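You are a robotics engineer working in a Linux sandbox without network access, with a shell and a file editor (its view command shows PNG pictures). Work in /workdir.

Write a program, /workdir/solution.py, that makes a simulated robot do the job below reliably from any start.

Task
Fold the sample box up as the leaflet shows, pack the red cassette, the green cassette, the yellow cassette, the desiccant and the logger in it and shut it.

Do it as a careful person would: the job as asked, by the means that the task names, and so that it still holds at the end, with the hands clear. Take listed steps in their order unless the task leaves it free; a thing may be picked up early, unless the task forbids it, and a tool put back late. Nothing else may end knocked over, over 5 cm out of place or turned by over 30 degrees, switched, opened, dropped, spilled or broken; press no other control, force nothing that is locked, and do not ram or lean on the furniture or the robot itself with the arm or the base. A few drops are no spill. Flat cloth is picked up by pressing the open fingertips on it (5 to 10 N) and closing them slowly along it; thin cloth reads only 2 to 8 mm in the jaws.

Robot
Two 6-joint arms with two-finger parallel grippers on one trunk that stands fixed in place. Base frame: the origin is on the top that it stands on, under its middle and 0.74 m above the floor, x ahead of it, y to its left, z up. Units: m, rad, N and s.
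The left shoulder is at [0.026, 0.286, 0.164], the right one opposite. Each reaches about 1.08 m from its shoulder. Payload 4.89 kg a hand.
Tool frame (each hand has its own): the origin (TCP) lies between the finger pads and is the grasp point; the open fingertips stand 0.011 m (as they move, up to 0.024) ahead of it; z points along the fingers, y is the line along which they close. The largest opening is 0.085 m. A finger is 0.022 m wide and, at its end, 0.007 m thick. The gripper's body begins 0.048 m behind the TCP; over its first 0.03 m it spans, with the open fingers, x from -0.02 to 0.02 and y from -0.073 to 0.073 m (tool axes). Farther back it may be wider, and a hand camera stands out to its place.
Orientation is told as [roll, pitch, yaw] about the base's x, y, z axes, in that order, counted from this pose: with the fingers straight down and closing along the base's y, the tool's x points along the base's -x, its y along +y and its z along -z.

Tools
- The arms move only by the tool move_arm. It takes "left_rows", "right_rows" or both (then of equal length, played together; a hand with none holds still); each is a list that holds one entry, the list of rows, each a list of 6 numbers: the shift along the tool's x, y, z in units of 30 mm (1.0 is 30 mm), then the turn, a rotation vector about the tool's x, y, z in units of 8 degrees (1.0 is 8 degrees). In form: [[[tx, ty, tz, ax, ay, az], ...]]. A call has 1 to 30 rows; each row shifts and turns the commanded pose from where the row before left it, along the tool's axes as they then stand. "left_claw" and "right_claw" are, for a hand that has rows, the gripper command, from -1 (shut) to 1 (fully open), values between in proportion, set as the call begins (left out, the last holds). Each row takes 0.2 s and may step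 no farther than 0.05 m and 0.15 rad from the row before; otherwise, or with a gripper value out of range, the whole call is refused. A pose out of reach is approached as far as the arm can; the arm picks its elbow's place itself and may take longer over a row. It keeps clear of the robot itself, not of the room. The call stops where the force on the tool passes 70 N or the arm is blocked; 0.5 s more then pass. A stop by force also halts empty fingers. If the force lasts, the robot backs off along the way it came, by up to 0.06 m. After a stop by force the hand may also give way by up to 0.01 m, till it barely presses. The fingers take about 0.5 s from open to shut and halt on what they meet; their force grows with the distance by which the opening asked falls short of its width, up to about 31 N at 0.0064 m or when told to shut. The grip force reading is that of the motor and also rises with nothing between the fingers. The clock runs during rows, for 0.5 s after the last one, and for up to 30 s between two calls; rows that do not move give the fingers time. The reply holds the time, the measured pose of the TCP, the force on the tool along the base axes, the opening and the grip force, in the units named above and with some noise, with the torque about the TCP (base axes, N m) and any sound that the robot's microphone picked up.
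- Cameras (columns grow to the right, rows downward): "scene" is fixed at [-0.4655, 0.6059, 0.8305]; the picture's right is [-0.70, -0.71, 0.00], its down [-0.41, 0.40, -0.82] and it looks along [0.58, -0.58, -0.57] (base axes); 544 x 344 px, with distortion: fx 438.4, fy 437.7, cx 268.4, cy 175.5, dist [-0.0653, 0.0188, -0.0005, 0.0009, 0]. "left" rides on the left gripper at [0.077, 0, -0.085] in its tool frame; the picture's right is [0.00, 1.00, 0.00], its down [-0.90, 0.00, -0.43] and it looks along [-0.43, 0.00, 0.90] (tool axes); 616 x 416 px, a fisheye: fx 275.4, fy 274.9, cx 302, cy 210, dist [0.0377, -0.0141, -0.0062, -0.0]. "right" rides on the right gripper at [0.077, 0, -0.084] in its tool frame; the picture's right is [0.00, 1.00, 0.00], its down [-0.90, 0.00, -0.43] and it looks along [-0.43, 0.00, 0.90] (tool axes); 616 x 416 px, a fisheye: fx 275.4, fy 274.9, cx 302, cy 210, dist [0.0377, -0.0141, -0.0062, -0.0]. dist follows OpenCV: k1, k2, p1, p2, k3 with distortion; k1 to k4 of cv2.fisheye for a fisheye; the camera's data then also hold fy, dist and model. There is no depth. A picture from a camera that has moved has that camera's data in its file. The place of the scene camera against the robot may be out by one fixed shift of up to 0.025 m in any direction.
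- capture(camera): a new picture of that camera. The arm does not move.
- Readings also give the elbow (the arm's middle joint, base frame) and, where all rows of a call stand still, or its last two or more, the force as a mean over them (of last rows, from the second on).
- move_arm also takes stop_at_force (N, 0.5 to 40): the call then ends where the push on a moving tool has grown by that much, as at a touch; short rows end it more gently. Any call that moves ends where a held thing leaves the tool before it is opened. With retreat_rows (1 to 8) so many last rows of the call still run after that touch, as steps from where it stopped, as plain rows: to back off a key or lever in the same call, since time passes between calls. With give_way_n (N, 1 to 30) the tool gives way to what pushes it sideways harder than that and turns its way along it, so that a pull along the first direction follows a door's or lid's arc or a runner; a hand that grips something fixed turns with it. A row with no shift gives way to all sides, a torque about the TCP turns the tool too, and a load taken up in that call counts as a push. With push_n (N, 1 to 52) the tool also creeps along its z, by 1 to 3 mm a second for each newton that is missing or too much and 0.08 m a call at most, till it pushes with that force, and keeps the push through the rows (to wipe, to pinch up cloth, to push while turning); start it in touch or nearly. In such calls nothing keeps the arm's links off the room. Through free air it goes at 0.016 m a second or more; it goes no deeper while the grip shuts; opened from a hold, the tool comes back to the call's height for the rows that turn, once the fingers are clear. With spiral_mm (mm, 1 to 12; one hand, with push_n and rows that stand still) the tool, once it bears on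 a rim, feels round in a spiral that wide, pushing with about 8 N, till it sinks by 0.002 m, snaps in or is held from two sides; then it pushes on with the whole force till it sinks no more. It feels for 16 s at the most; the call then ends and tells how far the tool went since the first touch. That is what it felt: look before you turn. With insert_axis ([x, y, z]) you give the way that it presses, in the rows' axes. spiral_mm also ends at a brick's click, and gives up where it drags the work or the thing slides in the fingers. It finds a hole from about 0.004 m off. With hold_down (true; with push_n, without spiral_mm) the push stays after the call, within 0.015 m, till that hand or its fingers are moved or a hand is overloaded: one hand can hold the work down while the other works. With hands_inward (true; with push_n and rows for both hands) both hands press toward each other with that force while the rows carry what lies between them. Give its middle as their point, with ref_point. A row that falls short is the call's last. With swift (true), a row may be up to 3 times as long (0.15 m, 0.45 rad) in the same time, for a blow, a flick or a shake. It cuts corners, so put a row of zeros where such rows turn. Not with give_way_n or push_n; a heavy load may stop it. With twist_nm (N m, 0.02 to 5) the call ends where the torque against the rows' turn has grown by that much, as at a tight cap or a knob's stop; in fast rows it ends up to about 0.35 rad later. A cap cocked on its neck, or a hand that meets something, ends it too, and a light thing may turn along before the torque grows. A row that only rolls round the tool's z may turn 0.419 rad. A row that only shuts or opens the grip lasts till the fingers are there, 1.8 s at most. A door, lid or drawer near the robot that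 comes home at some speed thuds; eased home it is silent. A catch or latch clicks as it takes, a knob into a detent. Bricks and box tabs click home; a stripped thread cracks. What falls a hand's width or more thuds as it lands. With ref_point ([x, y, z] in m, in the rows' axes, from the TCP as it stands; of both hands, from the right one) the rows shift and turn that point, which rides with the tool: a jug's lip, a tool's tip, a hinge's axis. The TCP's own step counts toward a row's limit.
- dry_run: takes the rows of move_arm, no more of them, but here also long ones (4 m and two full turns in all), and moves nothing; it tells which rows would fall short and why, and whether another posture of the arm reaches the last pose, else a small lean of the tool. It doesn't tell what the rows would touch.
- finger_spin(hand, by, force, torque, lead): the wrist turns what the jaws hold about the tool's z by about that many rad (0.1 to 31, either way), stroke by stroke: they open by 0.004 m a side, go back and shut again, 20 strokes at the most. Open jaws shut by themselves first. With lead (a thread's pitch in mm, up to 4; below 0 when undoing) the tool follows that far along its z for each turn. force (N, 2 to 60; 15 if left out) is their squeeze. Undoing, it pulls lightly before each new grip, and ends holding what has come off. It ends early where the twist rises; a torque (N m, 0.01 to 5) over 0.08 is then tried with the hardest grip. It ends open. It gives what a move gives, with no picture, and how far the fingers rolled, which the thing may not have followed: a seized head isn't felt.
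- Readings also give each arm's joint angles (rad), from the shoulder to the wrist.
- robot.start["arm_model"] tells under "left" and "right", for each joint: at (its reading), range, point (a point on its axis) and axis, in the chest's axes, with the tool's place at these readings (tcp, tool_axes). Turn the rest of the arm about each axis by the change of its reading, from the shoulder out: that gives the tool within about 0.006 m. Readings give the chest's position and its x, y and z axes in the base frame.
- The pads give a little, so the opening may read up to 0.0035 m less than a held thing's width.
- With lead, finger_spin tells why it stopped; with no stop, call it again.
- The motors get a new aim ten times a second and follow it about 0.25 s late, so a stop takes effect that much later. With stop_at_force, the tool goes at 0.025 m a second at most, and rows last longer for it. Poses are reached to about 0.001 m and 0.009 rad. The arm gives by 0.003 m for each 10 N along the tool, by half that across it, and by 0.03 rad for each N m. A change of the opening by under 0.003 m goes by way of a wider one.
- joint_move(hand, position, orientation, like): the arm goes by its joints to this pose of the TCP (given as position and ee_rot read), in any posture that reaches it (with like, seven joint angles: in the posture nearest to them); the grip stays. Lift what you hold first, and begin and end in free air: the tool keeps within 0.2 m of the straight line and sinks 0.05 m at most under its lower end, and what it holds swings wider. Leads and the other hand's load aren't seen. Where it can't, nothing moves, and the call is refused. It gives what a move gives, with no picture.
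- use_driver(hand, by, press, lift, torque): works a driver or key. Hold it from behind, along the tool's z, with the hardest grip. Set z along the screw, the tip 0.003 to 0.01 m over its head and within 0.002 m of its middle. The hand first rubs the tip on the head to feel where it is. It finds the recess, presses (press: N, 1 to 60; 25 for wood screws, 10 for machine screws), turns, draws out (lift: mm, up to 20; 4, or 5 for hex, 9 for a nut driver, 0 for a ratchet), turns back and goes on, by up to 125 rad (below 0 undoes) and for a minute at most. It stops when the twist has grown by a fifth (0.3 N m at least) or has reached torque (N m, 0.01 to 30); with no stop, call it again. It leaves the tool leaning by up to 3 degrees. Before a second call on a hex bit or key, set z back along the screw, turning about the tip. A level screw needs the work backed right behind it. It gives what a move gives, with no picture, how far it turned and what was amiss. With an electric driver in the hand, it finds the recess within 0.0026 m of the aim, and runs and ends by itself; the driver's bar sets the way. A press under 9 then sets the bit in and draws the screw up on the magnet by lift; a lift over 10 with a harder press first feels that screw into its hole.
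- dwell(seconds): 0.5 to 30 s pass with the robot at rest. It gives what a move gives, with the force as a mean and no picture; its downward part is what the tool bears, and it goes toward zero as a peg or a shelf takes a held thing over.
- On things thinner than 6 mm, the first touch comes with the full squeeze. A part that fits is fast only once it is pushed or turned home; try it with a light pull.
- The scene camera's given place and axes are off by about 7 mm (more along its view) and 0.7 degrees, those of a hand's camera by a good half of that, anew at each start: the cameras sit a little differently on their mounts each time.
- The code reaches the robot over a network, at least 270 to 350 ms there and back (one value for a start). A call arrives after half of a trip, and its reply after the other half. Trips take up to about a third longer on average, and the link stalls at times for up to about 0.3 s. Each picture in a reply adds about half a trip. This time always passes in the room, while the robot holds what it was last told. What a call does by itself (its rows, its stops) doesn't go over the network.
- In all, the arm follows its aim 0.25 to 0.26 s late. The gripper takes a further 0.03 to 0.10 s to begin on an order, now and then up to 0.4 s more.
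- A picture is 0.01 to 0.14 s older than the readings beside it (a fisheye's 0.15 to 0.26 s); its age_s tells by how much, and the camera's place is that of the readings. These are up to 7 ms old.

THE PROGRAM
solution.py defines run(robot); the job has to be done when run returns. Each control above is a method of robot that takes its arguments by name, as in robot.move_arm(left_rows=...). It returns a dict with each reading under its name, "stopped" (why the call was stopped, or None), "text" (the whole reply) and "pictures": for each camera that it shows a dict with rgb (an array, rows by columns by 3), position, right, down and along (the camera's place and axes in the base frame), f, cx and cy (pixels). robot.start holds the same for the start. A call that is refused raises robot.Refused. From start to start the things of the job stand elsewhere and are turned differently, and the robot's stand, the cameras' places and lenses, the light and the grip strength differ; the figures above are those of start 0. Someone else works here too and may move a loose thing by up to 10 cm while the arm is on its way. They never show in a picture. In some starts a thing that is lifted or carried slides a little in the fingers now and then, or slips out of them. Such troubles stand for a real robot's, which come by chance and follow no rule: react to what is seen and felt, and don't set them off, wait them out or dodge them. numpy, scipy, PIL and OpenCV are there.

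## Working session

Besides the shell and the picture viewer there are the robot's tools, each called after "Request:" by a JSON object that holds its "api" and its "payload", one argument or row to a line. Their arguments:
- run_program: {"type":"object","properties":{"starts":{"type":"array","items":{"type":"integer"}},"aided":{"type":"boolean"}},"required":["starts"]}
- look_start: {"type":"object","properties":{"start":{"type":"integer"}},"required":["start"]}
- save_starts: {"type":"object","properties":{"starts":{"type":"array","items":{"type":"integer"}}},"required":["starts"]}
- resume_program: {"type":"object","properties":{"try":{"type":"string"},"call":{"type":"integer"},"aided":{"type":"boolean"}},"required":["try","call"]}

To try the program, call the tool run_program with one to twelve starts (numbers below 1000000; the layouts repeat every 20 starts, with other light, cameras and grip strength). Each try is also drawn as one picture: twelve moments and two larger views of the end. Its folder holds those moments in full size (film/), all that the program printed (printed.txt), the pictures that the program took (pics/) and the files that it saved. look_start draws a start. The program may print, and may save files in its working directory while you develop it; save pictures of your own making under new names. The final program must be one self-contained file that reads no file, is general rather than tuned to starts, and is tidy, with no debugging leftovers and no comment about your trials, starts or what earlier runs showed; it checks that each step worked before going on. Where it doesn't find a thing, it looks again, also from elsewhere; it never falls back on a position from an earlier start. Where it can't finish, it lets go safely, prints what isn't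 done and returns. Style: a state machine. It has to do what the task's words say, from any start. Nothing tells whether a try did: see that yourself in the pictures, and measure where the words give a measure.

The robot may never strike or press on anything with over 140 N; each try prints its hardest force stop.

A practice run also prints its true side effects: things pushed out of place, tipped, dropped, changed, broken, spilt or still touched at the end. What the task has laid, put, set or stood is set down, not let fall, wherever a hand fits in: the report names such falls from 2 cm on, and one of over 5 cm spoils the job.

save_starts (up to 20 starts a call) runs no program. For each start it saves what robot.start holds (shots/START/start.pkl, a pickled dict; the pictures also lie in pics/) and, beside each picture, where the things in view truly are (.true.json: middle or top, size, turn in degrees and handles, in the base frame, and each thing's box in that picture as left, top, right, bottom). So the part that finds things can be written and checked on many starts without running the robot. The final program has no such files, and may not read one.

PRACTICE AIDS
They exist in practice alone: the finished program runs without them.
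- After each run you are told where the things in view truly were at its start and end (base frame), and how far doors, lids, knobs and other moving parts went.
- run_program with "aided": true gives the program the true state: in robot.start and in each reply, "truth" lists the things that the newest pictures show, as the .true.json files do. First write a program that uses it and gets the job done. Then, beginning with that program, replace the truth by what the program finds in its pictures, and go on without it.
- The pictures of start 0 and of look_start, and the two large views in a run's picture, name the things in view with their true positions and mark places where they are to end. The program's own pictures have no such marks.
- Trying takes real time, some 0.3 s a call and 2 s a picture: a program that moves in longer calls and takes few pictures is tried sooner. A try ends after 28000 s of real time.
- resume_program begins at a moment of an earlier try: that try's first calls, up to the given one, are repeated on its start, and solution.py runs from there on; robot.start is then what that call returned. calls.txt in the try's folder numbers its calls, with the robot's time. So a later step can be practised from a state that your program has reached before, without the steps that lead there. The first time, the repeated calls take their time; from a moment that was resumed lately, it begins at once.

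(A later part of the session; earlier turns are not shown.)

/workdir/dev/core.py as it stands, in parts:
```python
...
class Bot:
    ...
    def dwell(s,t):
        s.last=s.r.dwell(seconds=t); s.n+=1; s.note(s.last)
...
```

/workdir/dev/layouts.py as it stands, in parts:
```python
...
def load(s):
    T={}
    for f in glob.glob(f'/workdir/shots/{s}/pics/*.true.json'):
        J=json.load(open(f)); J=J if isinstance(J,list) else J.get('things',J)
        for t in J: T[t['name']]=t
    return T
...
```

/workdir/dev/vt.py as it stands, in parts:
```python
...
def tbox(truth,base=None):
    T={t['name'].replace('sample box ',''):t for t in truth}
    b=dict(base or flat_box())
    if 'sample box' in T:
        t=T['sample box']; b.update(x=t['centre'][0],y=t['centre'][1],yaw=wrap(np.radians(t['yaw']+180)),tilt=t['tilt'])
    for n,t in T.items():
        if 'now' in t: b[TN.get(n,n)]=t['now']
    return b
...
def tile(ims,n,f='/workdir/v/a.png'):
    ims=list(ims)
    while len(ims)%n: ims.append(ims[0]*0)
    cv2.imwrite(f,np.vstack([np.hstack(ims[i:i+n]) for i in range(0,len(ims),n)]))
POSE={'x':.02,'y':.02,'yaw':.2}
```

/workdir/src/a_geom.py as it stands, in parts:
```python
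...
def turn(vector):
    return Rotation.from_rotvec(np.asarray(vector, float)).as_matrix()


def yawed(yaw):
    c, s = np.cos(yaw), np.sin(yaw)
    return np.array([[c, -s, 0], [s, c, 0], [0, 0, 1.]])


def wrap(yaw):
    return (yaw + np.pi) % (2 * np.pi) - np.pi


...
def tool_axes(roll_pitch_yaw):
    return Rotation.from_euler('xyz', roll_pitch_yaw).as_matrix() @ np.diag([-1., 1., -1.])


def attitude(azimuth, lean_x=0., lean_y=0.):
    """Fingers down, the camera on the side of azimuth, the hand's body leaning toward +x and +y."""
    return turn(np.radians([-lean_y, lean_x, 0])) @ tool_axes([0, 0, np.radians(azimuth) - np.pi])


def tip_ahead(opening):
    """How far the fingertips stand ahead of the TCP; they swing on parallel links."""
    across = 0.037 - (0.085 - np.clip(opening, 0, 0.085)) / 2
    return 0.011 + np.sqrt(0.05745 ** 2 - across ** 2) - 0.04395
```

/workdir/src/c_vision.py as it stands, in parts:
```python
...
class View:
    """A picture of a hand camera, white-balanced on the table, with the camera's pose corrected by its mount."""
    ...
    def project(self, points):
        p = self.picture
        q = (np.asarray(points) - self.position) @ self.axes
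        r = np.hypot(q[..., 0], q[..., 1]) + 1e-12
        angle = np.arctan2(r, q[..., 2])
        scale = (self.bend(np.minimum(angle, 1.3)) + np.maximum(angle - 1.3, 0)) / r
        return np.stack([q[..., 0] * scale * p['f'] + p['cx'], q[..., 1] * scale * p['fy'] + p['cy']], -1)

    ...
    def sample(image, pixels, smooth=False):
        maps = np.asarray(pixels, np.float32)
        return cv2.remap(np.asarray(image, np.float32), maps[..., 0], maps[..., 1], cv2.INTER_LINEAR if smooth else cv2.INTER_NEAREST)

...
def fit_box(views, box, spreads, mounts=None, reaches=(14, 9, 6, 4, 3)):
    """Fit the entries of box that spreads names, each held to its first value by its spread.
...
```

View /workdir/v/a.png

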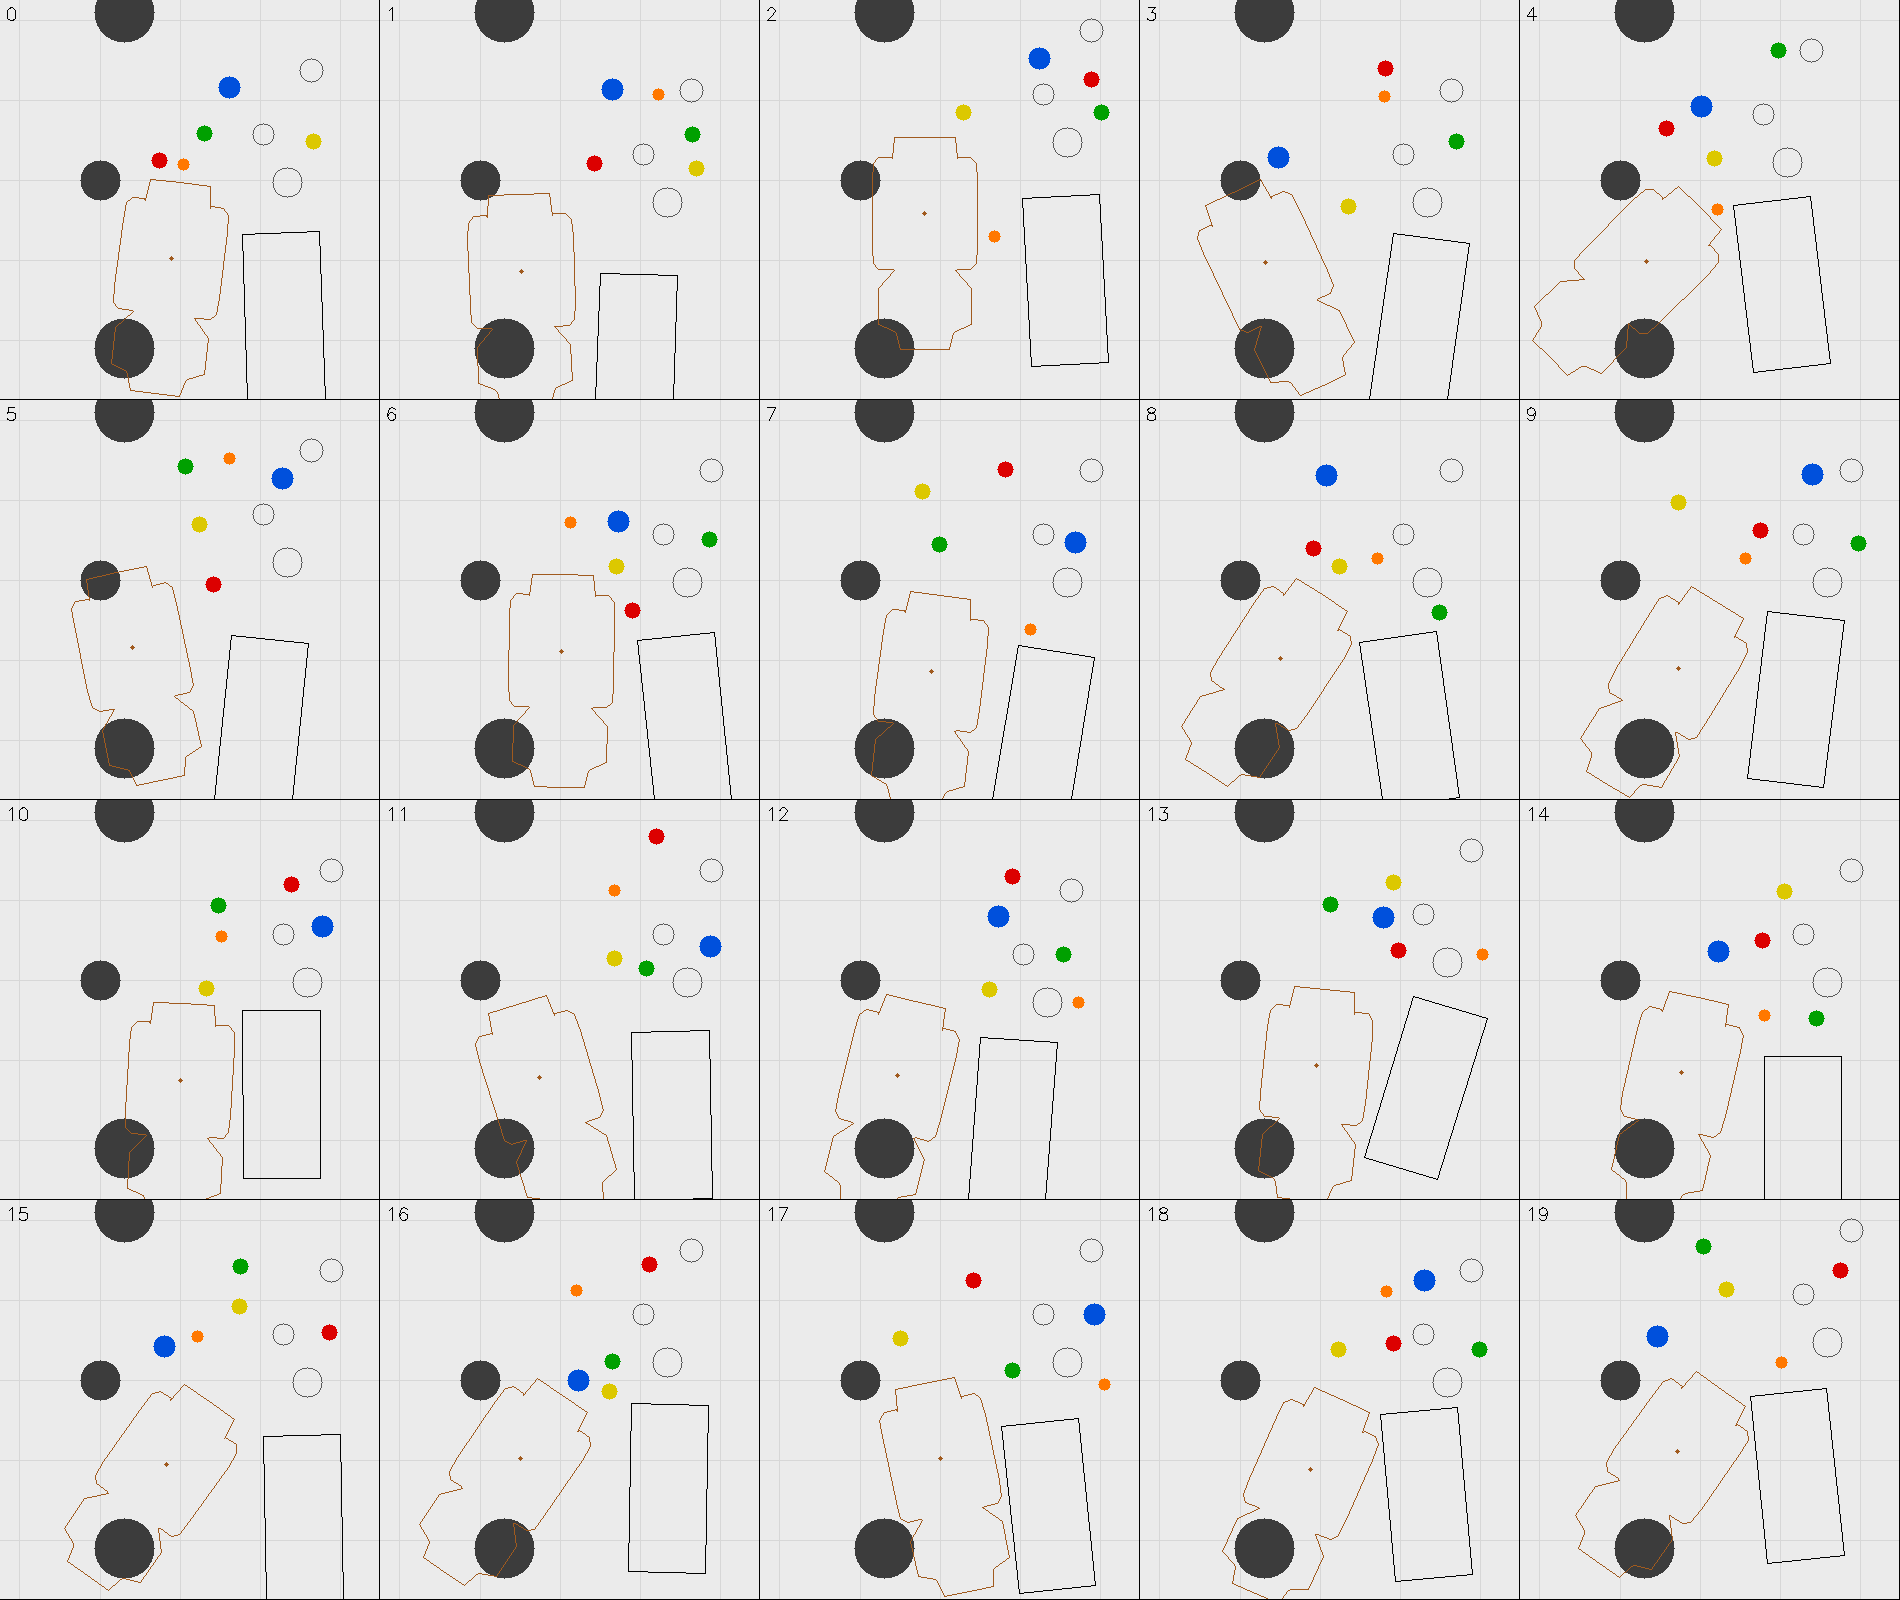

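```bash
cd /workdir && python - <<'EOF'
import pickle
for s in (0,4,11):
    r=pickle.load(open(f'shots/{s}/start.pkl','rb'))
    print([k for k in r if 'chest' in k], r['chest position'], r['left_position'], r['right_position'])
    m=r['arm_model']['left']; print(m if s==0 else '')
import glob
print([ (round(pickle.load(open(f'shots/{s}/start.pkl','rb'))['right_position'][0],2),round(pickle.load(open(f'shots/{s}/start.pkl','rb'))['right_position'][2],2)) for s in range(20)])
EOF
grep -rh "reach\|left the tool\|limit\|blocked" runs/*/log.txt runs/*/printed.txt | sed 's/|.*//' | cut -c1-260 | awk 'NR%9==0' | head -12
```

```text
['chest position', 'chest axes'] [-0.0002, -0.0001, 0.164] [0.5373, 0.1612, 0.2666] [0.5286, -0.1884, 0.3397]
{'at': [0.24766, 0.09983, 0.0, 1.67168, 1.77133, 1.57062, 0.24766], 'range': [[-2.96706, 2.96706], [-1.65806, 1.95477], [0.0, 0.0], [0.03491, 2.86234], [-1.15192, 4.76475], [-2.96706, 2.96706], [-3.05433, 3.05433]], 'point': [[0.06, 0.42, 0.0], [0.0262, 0.2862, 0.0], [0.0262, 0.2862, 0.0], [0.0993, 0.4028, 0.4229], [0.4717, 0.3086, 0.3448], [0.4406, 0.1855, 0.3448], [0.5375, 0.161, 0.2448]], 'axis': [[0.0, 0.0, -1.0], [0.2452, 0.9695, 0.0], [0.0, 0.0, 0.0], [0.2452, 0.9695, 0.0], [-0.2452, -0.9695, 0.0], [0.9695, -0.2452, 0.0], [0.0001, 0.0001, 1.0]], 'slides': [False, False, False, False, False, False, False], 'tcp': [0.5375, 0.161, 0.1027], 'tool_axes': [[-1.0, 0.0, 0.0001], [0.0, 1.0, -0.0001], [-0.0001, -0.0001, -1.0]]}
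['chest position', 'chest axes'] [-0.0001, -0.0, 0.1639] [0.4325, 0.1951, 0.2428] [0.3637, -0.1365, 0.2696]

['chest position', 'chest axes'] [-0.0, 0.0, 0.164] [0.5318, 0.179, 0.2361] [0.5109, -0.2323, 0.2744]

[(0.53, 0.34), (0.52, 0.29), (0.47, 0.26), (0.46, 0.28), (0.36, 0.27), (0.47, 0.29), (0.45, 0.27), (0.58, 0.23), (0.5, 0.28), (0.53, 0.28), (0.53, 0.31), (0.51, 0.27), (0.45, 0.32), (0.54, 0.3), (0.59, 0.33), (0.55, 0.33), (0.43, 0.27), (0.56, 0.24), (0.51, 0.3), (0.39, 0.27)]
every row is in reach
left hand out of reach, approached as far as the arm can: row 1 (row 1: the arm would meet the other arm; short by 0.031 m and 0.0 rad)
    if 'out of reach' in r['text'] and s.strict: s.rep(h,'!!'); raise RuntimeError('reach')
RuntimeError: reach
    if 'out of reach' in r['text'] and s.strict: s.rep(h,'!!'); raise RuntimeError('reach')
```

```bash
cd /workdir/src && cat > e_arms.py <<'EOF'
# ---------------------------------------------------------------- the arms

class Trouble(Exception):
    """A step did not go as planned; the state machine clears the hands and tries again."""


class Slipped(Trouble):
    """A carried thing has left the fingers."""


class Arms:
    """Moves the hands through poses, each a pair of the TCP's position and the tool's axes."""

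    WRIST_BACK, BASE_ROOM = 0.25, 0.272

    def __init__(self, robot):
        self.robot = robot
        self.reply = robot.start
        self.bases = {hand: np.array(robot.start['arm_model'][hand]['point'][0][:2]) for hand in HANDS}
        self.opening = {hand: robot.start[f'{hand}_opening'] for hand in HANDS}
        self.mounts = {hand: np.zeros(6) for hand in HANDS}
        self.aim = {hand: self.pose(hand) for hand in HANDS}
        self.clicks = 0

    def pose(self, hand):
        return np.array(self.reply[f'{hand}_position']), tool_axes(self.reply[f'{hand}_ee_rot'])

    def tip(self, hand):
        position, axes = self.pose(hand)
        return position + axes[:, 2] * tip_ahead(self.width(hand))

    def force(self, hand):
        return np.array(self.reply[f'{hand}_force'])

    def width(self, hand):
        return self.reply[f'{hand}_opening']

    def view(self, hand):
        return View(hand, self.robot.capture(camera=hand)['pictures'][hand], self.mounts[hand])

    def wait(self, seconds):
        self.reply = self.robot.dwell(seconds=seconds)

    @staticmethod
    def azimuth(hand, axes):
        """The camera's bearing, counted the way that this hand's wrist can turn."""
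        middle = SIDES[hand] * np.radians(135)
        return middle + wrap(np.arctan2(axes[1, 0], axes[0, 0]) - middle)

    def between(self, hand, start, end):
        """A function from 0..1 to the poses on the way, and the angle turned on it."""
        a, b = self.azimuth(hand, start[1]), self.azimuth(hand, end[1])
        lean = yawed(-a) @ start[1]
        change = Rotation.from_matrix(lean.T @ yawed(-b) @ end[1]).as_rotvec()

        def at(t):
            return start[0] + (end[0] - start[0]) * t, yawed(a + (b - a) * t) @ lean @ turn(change * t)
        return at, abs(b - a) + np.linalg.norm(change)

    @staticmethod
    def rows(start, poses):
        rows = []
        for (p0, R0), (p1, R1) in zip([start] + poses, poses):
            row = np.r_[R0.T @ (p1 - p0) / 0.03, Rotation.from_matrix(R0.T @ R1).as_rotvec() / np.radians(8)]
            rows.append(row.round(7).tolist())
        return rows

    def steps(self, paths, step, angle=0.14):
        """Cut the hands' paths, of equally many poses, into equally many small steps."""
        dense = {hand: [] for hand in paths}
        last = {hand: self.aim[hand] for hand in paths}
        for poses in zip(*paths.values()):
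            legs = {hand: self.between(hand, last[hand], pose) for hand, pose in zip(paths, poses)}
            count = max(max(np.linalg.norm(pose[0] - last[hand][0]) / step, legs[hand][1] / angle) for hand, pose in zip(paths, poses))
            count = max(1, int(np.ceil(count - 1e-6)))
            for hand, pose in zip(paths, poses):
                dense[hand] += [legs[hand][0](k / count) for k in range(1, count + 1)]
                last[hand] = pose
        return dense

    def move(self, paths, step=0.04, still=0, openings=None, touch=None, carrying=False):
        """Run the hands along paths.  With touch (N) the move ends at such a push, and True is returned."""
        options = {} if touch is None else {'stop_at_force': touch}
        for hand, opening in (openings or {}).items():
            self.opening[hand] = opening
            options[f'{hand}_claw'] = float(np.clip(opening / 0.0425 - 1, -1, 1))
        dense = {hand: poses + poses[-1:] * still for hand, poses in self.steps(paths, step).items()}
        while any(dense.values()):
            now = {hand: poses[:30] for hand, poses in dense.items()}
            rows = {f'{hand}_rows': [self.rows(self.aim[hand], poses)] for hand, poses in now.items()}
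            self.reply = self.robot.move_arm(**rows, **options)
            text, stopped = self.reply['text'], self.reply['stopped']
            self.clicks += sum(line.count('click') for line in text.splitlines() if 'heard' in line)
            if not stopped and 'out of reach' not in text:
                self.aim.update({hand: poses[-1] for hand, poses in now.items()})
                dense = {hand: poses[30:] for hand, poses in dense.items()}
                continue
            self.aim.update({hand: self.pose(hand) for hand in paths})
            if not stopped:
                raise Trouble('a pose is out of reach')
            if 'left the tool' in stopped:
                if carrying:
                    raise Slipped(stopped)
                return self.move({hand: poses[-1:] for hand, poses in paths.items()}, step, still, openings, touch)
            if touch is not None and 'as was asked' in stopped:
                return True
            self.aim = {hand: self.pose(hand) for hand in HANDS}
            raise Trouble(stopped)
        return False

    def go(self, hand, *poses, opening=None, **options):
        return self.move({hand: list(poses)}, openings=None if opening is None else {hand: opening}, **options)

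    def shift(self, hand, by, **options):
        position, axes = self.aim[hand]
        return self.go(hand, (position + by, axes), **options)

    def grip(self, hand, opening, still=4):
        self.go(hand, self.aim[hand], opening=opening, still=still)

    def route(self, hand, goal, height):
        """Up to height, across and round the arm's own base, and down to goal."""
        def raised(pose):
            return np.r_[pose[0][:2], max(pose[0][2], height)], pose[1]

        def from_base(pose):
            return (pose[0] - self.WRIST_BACK * pose[1][:, 2])[:2] - self.bases[hand]

        start = raised(self.aim[hand])
        room = min(self.BASE_ROOM, np.linalg.norm(from_base(start)), np.linalg.norm(from_base(goal)))
        leg = self.between(hand, start, raised(goal))[0]
        poses = []
        for t in np.linspace(0, 1, 5):
            position, axes = leg(t)
            out = from_base((position, axes))
            lack = max(0., (room + 0.006 * (0 < t < 1)) / np.linalg.norm(out) - 1)
            poses.append((position + np.r_[out * lack, 0], axes))
        return poses + [goal]

    def travel(self, goals, height=0.15, **options):
        self.move({hand: self.route(hand, goal, height) for hand, goal in goals.items()}, step=0.048, **options)

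    def can_reach(self, hand, *poses):
        dense = self.steps({hand: list(poses)}, step=0.3, angle=1.2)[hand]
        return 'short' not in self.robot.dry_run(**{f'{hand}_rows': [self.rows(self.aim[hand], dense)]})['text']


EOF
cd /workdir && cat > solution.py <<'EOF'
import glob,pickle
exec(''.join(open(f).read() for f in sorted(glob.glob('/workdir/src/[a-e]_*.py'))))
def run(robot):
    a=Arms(robot); data=[]
    def cap(h,tag):
        r=robot.capture(camera=h); data.append((tag,h,dict(r['pictures'][h]),r.get('truth')))
    P=lambda x,y,z,*t:(np.array([x,y,z]),attitude(*t))
    try:
        a.travel({'left':P(0.3,0.15,0.3,180),'right':P(0.28,-0.13,0.3,-180)},0.38,openings={'left':0.085,'right':0.085})
        a.travel({'right':P(0.2,-0.13,0.19,-180,15)},still=1); cap('right','cal')
        a.travel({'right':P(0.16,-0.1,0.19,-90)},still=1); cap('right','cal')
        a.travel({'right':P(0.2,-0.15,0.19,-20)},still=1); cap('right','cal')
        a.travel({'right':P(0.36,-0.35,0.38,-90)},0.38)
        a.travel({'left':P(0.2,-0.13,0.19,180,15)},still=1); cap('left','cal')
        a.travel({'left':P(0.16,-0.16,0.19,90)},still=1); cap('left','cal')
        a.travel({'left':P(0.2,-0.1,0.19,20)},still=1); cap('left','cal')
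        for p in (P(0.24,0.08,0.22,90),P(0.33,-0.03,0.24,160),P(0.46,-0.01,0.3,150),P(0.52,0.12,0.24,180,-5),P(0.46,0.32,0.22,170),P(0.36,0.18,0.22,120),P(0.46,0.12,0.24,60)):
            a.travel({'left':p},0.22,still=1); cap('left','map')
    finally:
        pickle.dump(data,open('data.pkl','wb'))
EOF
```

```text
(no output)
```

Request:
{"api": "run_program", "payload": {
  "starts": [24,32,33],
  "aided": true
}}

```text
start 24: the program ran to its end; ended at 61 s after 28 calls; force stops 0; side effects: none; picture: runs/062_start24/film.png
truly, at the start (base frame, m): sample box middle [0.066, -0.204, 0.002], turned 135.0 degrees; red cassette middle [0.115, 0.13, 0.016], turned -46.0 degrees; sample box inside top [0.065, -0.206, 0.003], turned 135.0 degrees; green cassette middle [0.396, 0.325, 0.016], turned -2.0 degrees; yellow cassette middle [0.235, 0.053, 0.016], turned 36.0 degrees; desiccant middle [0.243, -0.073, 0.015], turned 76.0 degrees; logger middle [0.203, 0.183, 0.01], turned 169.0 degrees; salt pot middle [0.359, 0.165, 0.03], turned -79.0 degrees; spare beaker middle [0.418, 0.045, 0.048], turned -93.0 degrees; leaflet middle [0.405, -0.261, 0.133], turned -83.0 degrees; weighing dish middle [0.479, 0.325, 0.012], turned -95.0 degrees; sample box left front ear middle [0.221, -0.199, 0.002], turned to -0.0 degrees (shut 90.0, open 0.0); sample box inner wall middle [0.184, -0.085, 0.002], turned to -0.0 degrees (shut 90.0, open 0.0); sample box wall top middle [0.165, -0.105, 0.002], turned to -0.0 degrees (shut 90.0, open 0.0); sample box front wall middle [0.145, -0.125, 0.002], turned to -0.0 degrees (shut 90.0, open 0.0)
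truly, at the end (base frame, m): sample box middle [0.066, -0.204, 0.002], turned 135.0 degrees; red cassette middle [0.115, 0.13, 0.016], turned -46.0 degrees; sample box inside top [0.065, -0.206, 0.003], turned 135.0 degrees; green cassette middle [0.396, 0.325, 0.016], turned -2.0 degrees; yellow cassette middle [0.235, 0.053, 0.016], turned 36.0 degrees; desiccant middle [0.243, -0.073, 0.015], turned 76.0 degrees; logger middle [0.203, 0.183, 0.01], turned 169.0 degrees; spare beaker middle [0.418, 0.045, 0.048], turned -93.0 degrees; salt pot middle [0.359, 0.165, 0.03], turned -79.0 degrees; weighing dish middle [0.479, 0.325, 0.012], turned -95.0 degrees; leaflet middle [0.405, -0.261, 0.133], turned -83.0 degrees; sample box inner wall middle [0.184, -0.085, 0.002], turned to -0.0 degrees (shut 90.0, open 0.0); sample box left front ear middle [0.221, -0.199, 0.002], turned to -0.0 degrees (shut 90.0, open 0.0); sample box left side middle [0.142, -0.279, 0.002], turned to -0.0 degrees (shut 90.0, open 0.0); sample box wall top middle [0.165, -0.105, 0.002], turned to -0.0 degrees (shut 90.0, open 0.0)
truly, parts that move: sample box left front ear turns from 90 (shut) to 0 (open) degrees: -0 at the start, -0 to -0 on the way, -0 at the end; sample box inner wall turns from 90 (shut) to 0 (open) degrees: -0 at the start, -0 to -0 on the way, -0 at the end; sample box wall top turns from 90 (shut) to 0 (open) degrees: -0 at the start, -0 to -0 on the way, -0 at the end; sample box front wall turns from 90 (shut) to 0 (open) degrees: -0 at the start, -0 to -0 on the way, -0 at the end; sample box left side turns from 90 (shut) to 0 (open) degrees: -0 at the start, -0 to -0 on the way, -0 at the end; sample box right front ear turns from 90 (shut) to 0 (open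) degrees: -0 at the start, -0 to -0 on the way, -0 at the end; sample box right side turns from 90 (shut) to 0 (open) degrees: 0 at the start, 0 to 0 on the way, 0 at the end; sample box back wall turns from 90 (shut) to 0 (open) degrees: -0 at the start, -0 to -0 on the way, -0 at the end

start 32: the program ran to its end; ended at 58 s after 28 calls; force stops 0; side effects: none; picture: runs/062_start32/film.png
truly, at the start (base frame, m): sample box middle [0.093, -0.239, 0.002], turned 166.0 degrees; red cassette middle [0.38, 0.258, 0.016], turned 163.0 degrees; sample box inside top [0.093, -0.241, 0.003], turned 166.0 degrees; green cassette middle [0.509, 0.063, 0.016], turned 14.0 degrees; yellow cassette middle [0.325, -0.023, 0.016], turned -95.0 degrees; desiccant middle [0.545, -0.055, 0.015], turned -33.0 degrees; logger middle [0.345, 0.158, 0.01], turned -144.0 degrees; leaflet middle [0.382, -0.36, 0.133], turned -94.0 degrees; salt pot middle [0.409, 0.065, 0.03], turned -79.0 degrees; spare beaker middle [0.468, -0.055, 0.048], turned -93.0 degrees; weighing dish middle [0.529, 0.225, 0.012], turned -95.0 degrees; sample box left side middle [0.197, -0.264, 0.002], turned to 0.0 degrees (shut 90.0, open 0.0); sample box left front ear middle [0.223, -0.155, 0.002], turned to -0.0 degrees (shut 90.0, open 0.0); sample box left back ear middle [0.171, -0.372, 0.002], turned to 0.0 degrees (shut 90.0, open 0.0); sample box left lid wing middle [0.135, -0.477, 0.002], turned to 0.0 degrees (shut 90.0, open 0.0)
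truly, at the end (base frame, m): sample box middle [0.093, -0.239, 0.002], turned 166.0 degrees; red cassette middle [0.38, 0.258, 0.016], turned 163.0 degrees; sample box inside top [0.093, -0.241, 0.003], turned 166.0 degrees; green cassette middle [0.509, 0.063, 0.016], turned 14.0 degrees; yellow cassette middle [0.325, -0.023, 0.016], turned -95.0 degrees; desiccant middle [0.545, -0.055, 0.015], turned -33.0 degrees; logger middle [0.345, 0.158, 0.01], turned -144.0 degrees; salt pot middle [0.409, 0.065, 0.03], turned -79.0 degrees; weighing dish middle [0.529, 0.225, 0.012], turned -95.0 degrees; spare beaker middle [0.468, -0.055, 0.048], turned -93.0 degrees; leaflet middle [0.382, -0.36, 0.133], turned -94.0 degrees; sample box left side middle [0.197, -0.264, 0.002], turned to 0.0 degrees (shut 90.0, open 0.0); sample box left back ear middle [0.171, -0.372, 0.002], turned to 0.0 degrees (shut 90.0, open 0.0); sample box left front ear middle [0.223, -0.155, 0.002], turned to -0.0 degrees (shut 90.0, open 0.0); sample box inner wall middle [0.133, -0.076, 0.002], turned to 0.0 degrees (shut 90.0, open 0.0)
truly, parts that move: sample box left side turns from 90 (shut) to 0 (open) degrees: 0 at the start, 0 to 0 on the way, 0 at the end; sample box left front ear turns from 90 (shut) to 0 (open) degrees: -0 at the start, -0 to -0 on the way, -0 at the end; sample box left back ear turns from 90 (shut) to 0 (open) degrees: 0 at the start, 0 to 0 on the way, 0 at the end; sample box left lid wing turns from 90 (shut) to 0 (open) degrees: 0 at the start, 0 to 0 on the way, 0 at the end; sample box wall top turns from 90 (shut) to 0 (open) degrees: -0 at the start, -0 to -0 on the way, -0 at the end; sample box inner wall turns from 90 (shut) to 0 (open) degrees: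 0 at the start, 0 to 0 on the way, 0 at the end; sample box front wall turns from 90 (shut) to 0 (open) degrees: -0 at the start, -0 to -0 on the way, -0 at the end; sample box right front ear turns from 90 (shut) to 0 (open) degrees: -0 at the start, -0 to -0 on the way, -0 at the end

start 33: the program ran to its end; ended at 57 s after 28 calls; force stops 0; side effects: none; picture: runs/062_start33/film.png
truly, at the start (base frame, m): sample box middle [0.191, -0.213, 0.002], turned 174.0 degrees; red cassette middle [0.397, 0.074, 0.016], turned 12.0 degrees; sample box inside top [0.191, -0.215, 0.003], turned 174.0 degrees; green cassette middle [0.227, 0.189, 0.016], turned 30.0 degrees; yellow cassette middle [0.384, 0.243, 0.016], turned -166.0 degrees; desiccant middle [0.606, 0.063, 0.015], turned 25.0 degrees; logger middle [0.358, 0.156, 0.01], turned -140.0 degrees; leaflet middle [0.464, -0.27, 0.133], turned -107.0 degrees; salt pot middle [0.459, 0.165, 0.03], turned -79.0 degrees; spare beaker middle [0.518, 0.045, 0.048], turned -93.0 degrees; sample box left front ear middle [0.309, -0.114, 0.002], turned to -0.0 degrees (shut 90.0, open 0.0); sample box left side middle [0.297, -0.225, 0.002], turned to 0.0 degrees (shut 90.0, open 0.0); weighing dish middle [0.579, 0.325, 0.012], turned -95.0 degrees; sample box front wall middle [0.204, -0.102, 0.002], turned to -0.0 degrees (shut 90.0, open 0.0); sample box wall top middle [0.207, -0.074, 0.002], turned to -0.0 degrees (shut 90.0, open 0.0); sample box left back ear middle [0.284, -0.336, 0.002], turned to 0.0 degrees (shut 90.0, open 0.0)
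truly, at the end (base frame, m): sample box middle [0.191, -0.213, 0.002], turned 174.0 degrees; red cassette middle [0.397, 0.074, 0.016], turned 12.0 degrees; sample box inside top [0.191, -0.215, 0.003], turned 174.0 degrees; green cassette middle [0.227, 0.189, 0.016], turned 30.0 degrees; yellow cassette middle [0.384, 0.243, 0.016], turned -166.0 degrees; desiccant middle [0.606, 0.063, 0.015], turned 25.0 degrees; logger middle [0.358, 0.156, 0.01], turned -140.0 degrees; salt pot middle [0.459, 0.165, 0.03], turned -79.0 degrees; spare beaker middle [0.518, 0.045, 0.048], turned -93.0 degrees; leaflet middle [0.464, -0.27, 0.133], turned -107.0 degrees; weighing dish middle [0.579, 0.325, 0.012], turned -95.0 degrees; sample box left front ear middle [0.309, -0.114, 0.002], turned to -0.0 degrees (shut 90.0, open 0.0); sample box inner wall middle [0.21, -0.046, 0.002], turned to 0.0 degrees (shut 90.0, open 0.0); sample box left back ear middle [0.284, -0.336, 0.002], turned to 0.0 degrees (shut 90.0, open 0.0); sample box wall top middle [0.207, -0.074, 0.002], turned to -0.0 degrees (shut 90.0, open 0.0); sample box left lid wing middle [0.262, -0.444, 0.002], turned to 0.0 degrees (shut 90.0, open 0.0)
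truly, parts that move: sample box left front ear turns from 90 (shut) to 0 (open) degrees: -0 at the start, -0 to -0 on the way, -0 at the end; sample box left side turns from 90 (shut) to 0 (open) degrees: 0 at the start, 0 to 0 on the way, 0 at the end; sample box front wall turns from 90 (shut) to 0 (open) degrees: -0 at the start, -0 to -0 on the way, -0 at the end; sample box wall top turns from 90 (shut) to 0 (open) degrees: -0 at the start, -0 to -0 on the way, -0 at the end; sample box left back ear turns from 90 (shut) to 0 (open) degrees: 0 at the start, 0 to 0 on the way, 0 at the end; sample box inner wall turns from 90 (shut) to 0 (open) degrees: 0 at the start, 0 to 0 on the way, 0 at the end; sample box right front ear turns from 90 (shut) to 0 (open) degrees: -0 at the start, -0 to -0 on the way, -0 at the end; sample box right side turns from 90 (shut) to 0 (open) degrees: 0 at the start, 0 to 0 on the way, 0 at the end
```

```bash
cd /workdir/dev && cat > o3.py <<'EOF'
from vt import *
D=pickle.load(open('/workdir/runs/062_start32/data.pkl','rb'))
tile([np.ascontiguousarray(d[2]['rgb'][...,::-1]) for d in D[1:]],3)
for s in (24,32,33):
    D=pickle.load(open(f'/workdir/runs/062_start{s}/data.pkl','rb'))
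    m={h:np.zeros(6) for h in HANDS}
    V=[View(h,p,m[h]) for t,h,p,_ in D if t=='cal']; b0=tbox(D[0][3])
    b,q,e=fit_box(V,b0,POSE,m)
    print(s,[round(float(v),4) for k in POSE for v in (b0[k],b[k],e[k])],round(q,2),m)
EOF
python o3.py
```

```text
24 [0.066, 0.0666, 0.0003, -0.204, -0.2043, 0.0004, -0.7854, -0.7808, 0.0032] 0.92 {'left': array([-0.0059, -0.0035, -0.0049, -0.0015,  0.0063,  0.0027]), 'right': array([-0.0003,  0.0003,  0.0039, -0.0053,  0.0036,  0.0095])}
32 [0.093, 0.0938, 0.0003, -0.239, -0.2387, 0.0003, -0.2443, -0.2386, 0.0029] 0.92 {'left': array([-0.0024,  0.0006, -0.0031,  0.0032, -0.0025,  0.0025]), 'right': array([ 0.0013, -0.0029, -0.0052,  0.0022,  0.0105, -0.0067])}
33 [0.191, 0.1905, 0.0003, -0.213, -0.2125, 0.0002, -0.1047, -0.1111, 0.0027] 0.96 {'left': array([ 0.0007,  0.0014,  0.0001, -0.0004, -0.0038, -0.0035]), 'right': array([-0.0001,  0.0023,  0.005 , -0.0029,  0.0011,  0.003 ])}
```

View /workdir/v/a.png

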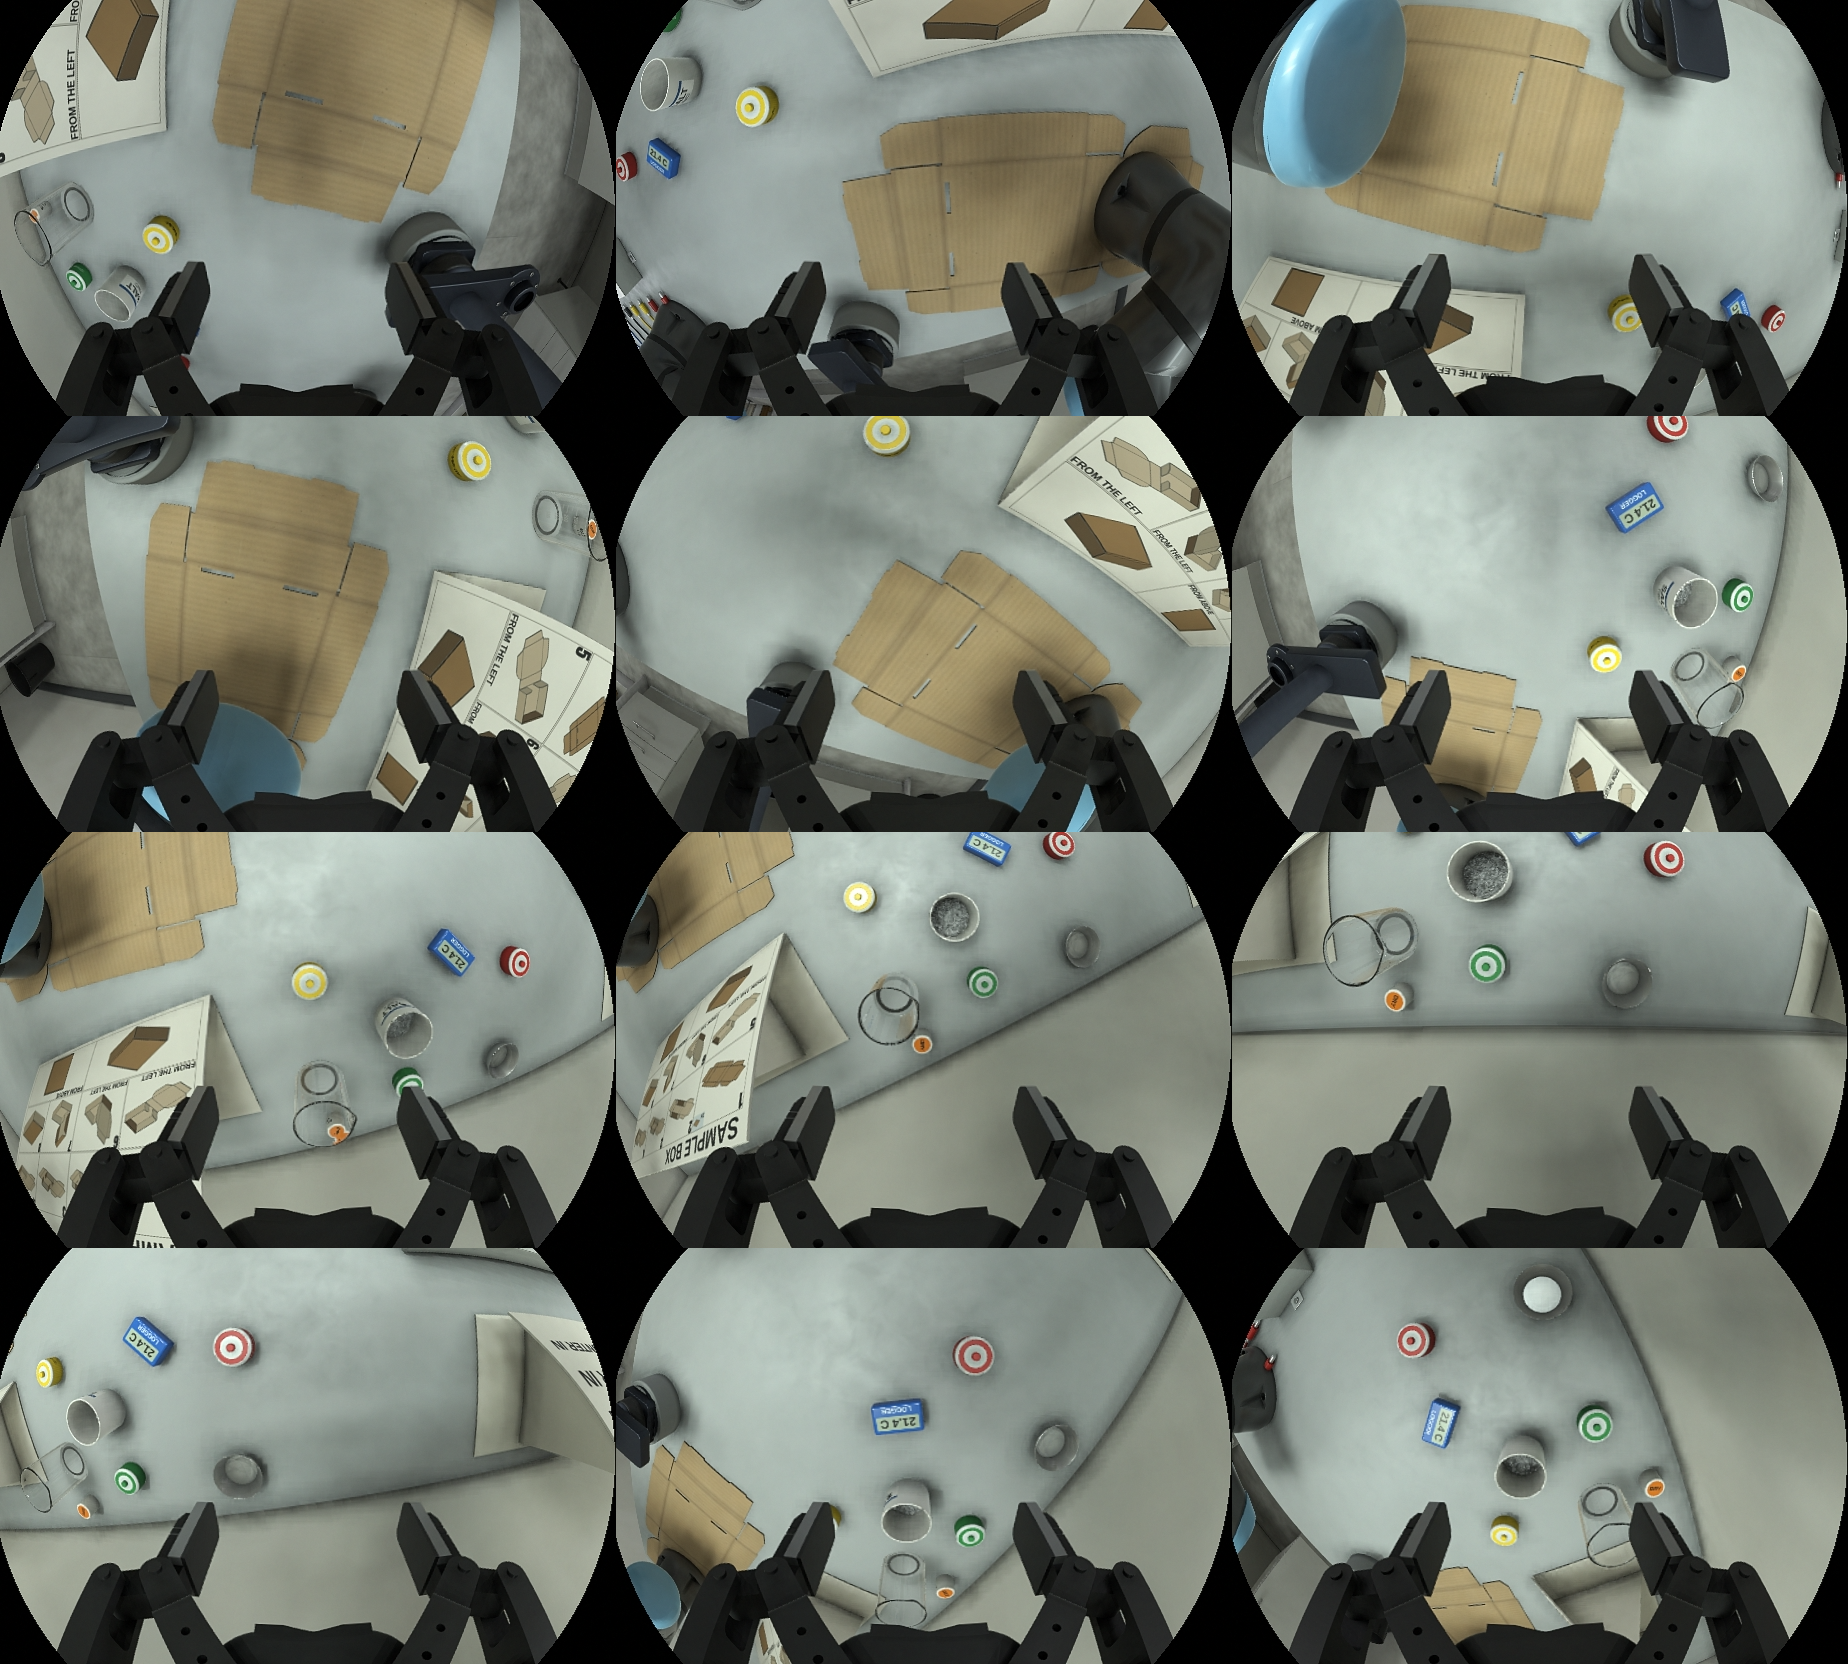

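```bash
cd /workdir/dev && cat > o4.py <<'EOF'
from vt import *
def hull(V):
    cell=0.005
    xs,ys,zs=np.arange(0.1,0.74,cell),np.arange(-0.5,0.5,cell),np.arange(0,0.28,cell)
    G=np.stack(np.meshgrid(xs,ys,zs,indexing='ij'),-1).reshape(len(xs)*len(ys),-1,3).astype(np.float32)
    seen=np.zeros(G.shape[:2],np.int8); hit=seen.copy()
    own=cv2.dilate((np.max([v.light for v in V],0)<0.35).astype(np.uint8),np.ones((25,25),np.uint8))
    E=[]
    for v in V:
        g=np.log(cv2.GaussianBlur(v.rgb,(0,0),0.7)+10)
        lap=np.abs(g-cv2.GaussianBlur(g,(0,0),2.5)).max(-1)
        e=lap>0.045; E.append(e*200+own*50)
        d=cv2.distanceTransform((~e).astype(np.uint8),cv2.DIST_L2,3)
        px=v.project(G); ok=View.sample(own==0,px)>0
        seen+=ok; hit+=ok&(View.sample(d,px)<=0.5+0.003*275/np.linalg.norm(G-v.position,axis=-1))
    occ=(seen>=4)&(hit>=seen-seen//6)
    H=(occ*(zs+cell)).max(1).reshape(len(xs),len(ys))
    return xs,ys,H,seen[:,18].reshape(H.shape),E
ims=[]
for s in (24,32,33):
    D=pickle.load(open(f'/workdir/runs/062_start{s}/data.pkl','rb'))
    m={h:np.zeros(6) for h in HANDS}
    V=[View(h,p,m[h]) for t,h,p,_ in D if t=='cal']; b0=tbox(D[0][3])
    b,q,e=fit_box(V,b0,POSE,m)
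    V=[View(h,p,m[h]) for t,h,p,_ in D if h=='left']; t=time.time()
    xs,ys,H,seen,E=hull(V); print(time.time()-t)
    im=cv2.applyColorMap(np.clip(H/0.2*255,0,255).astype(np.uint8),cv2.COLORMAP_JET); im[H==0]=255; im[(seen<4)&(H==0)]=200
    im=cv2.resize(im.transpose(1,0,2)[::-1].copy(),None,fx=5,fy=5,interpolation=0)
    for x in (.2,.3,.4,.5,.6,.7): cv2.line(im,(int((x-.1)*1000),0),(int((x-.1)*1000),15),(0,0,0)); 
    T={t['name']:t for d in D for t in d[3]}
    for n,t in T.items():
        if 'size' in t and 'box' not in n and n!='leaflet': cv2.circle(im,(int((t['centre'][0]-.1)*1000+2),int((.5-t['centre'][1])*1000-2)),int(t['size'][0]*500),(0,0,0),1)
    ims.append(im)
a=np.hstack(ims); e=np.hstack([cv2.cvtColor(E[k].astype(np.uint8),8) for k in (4,5,6)]); e=np.pad(e,((0,0),(0,a.shape[1]-e.shape[1]),(0,0)))
cv2.imwrite('/workdir/v/a.png',np.vstack([a,e]))
EOF
python o4.py
```

```text
1.1264443397521973
1.0364282131195068
1.0649454593658447
```

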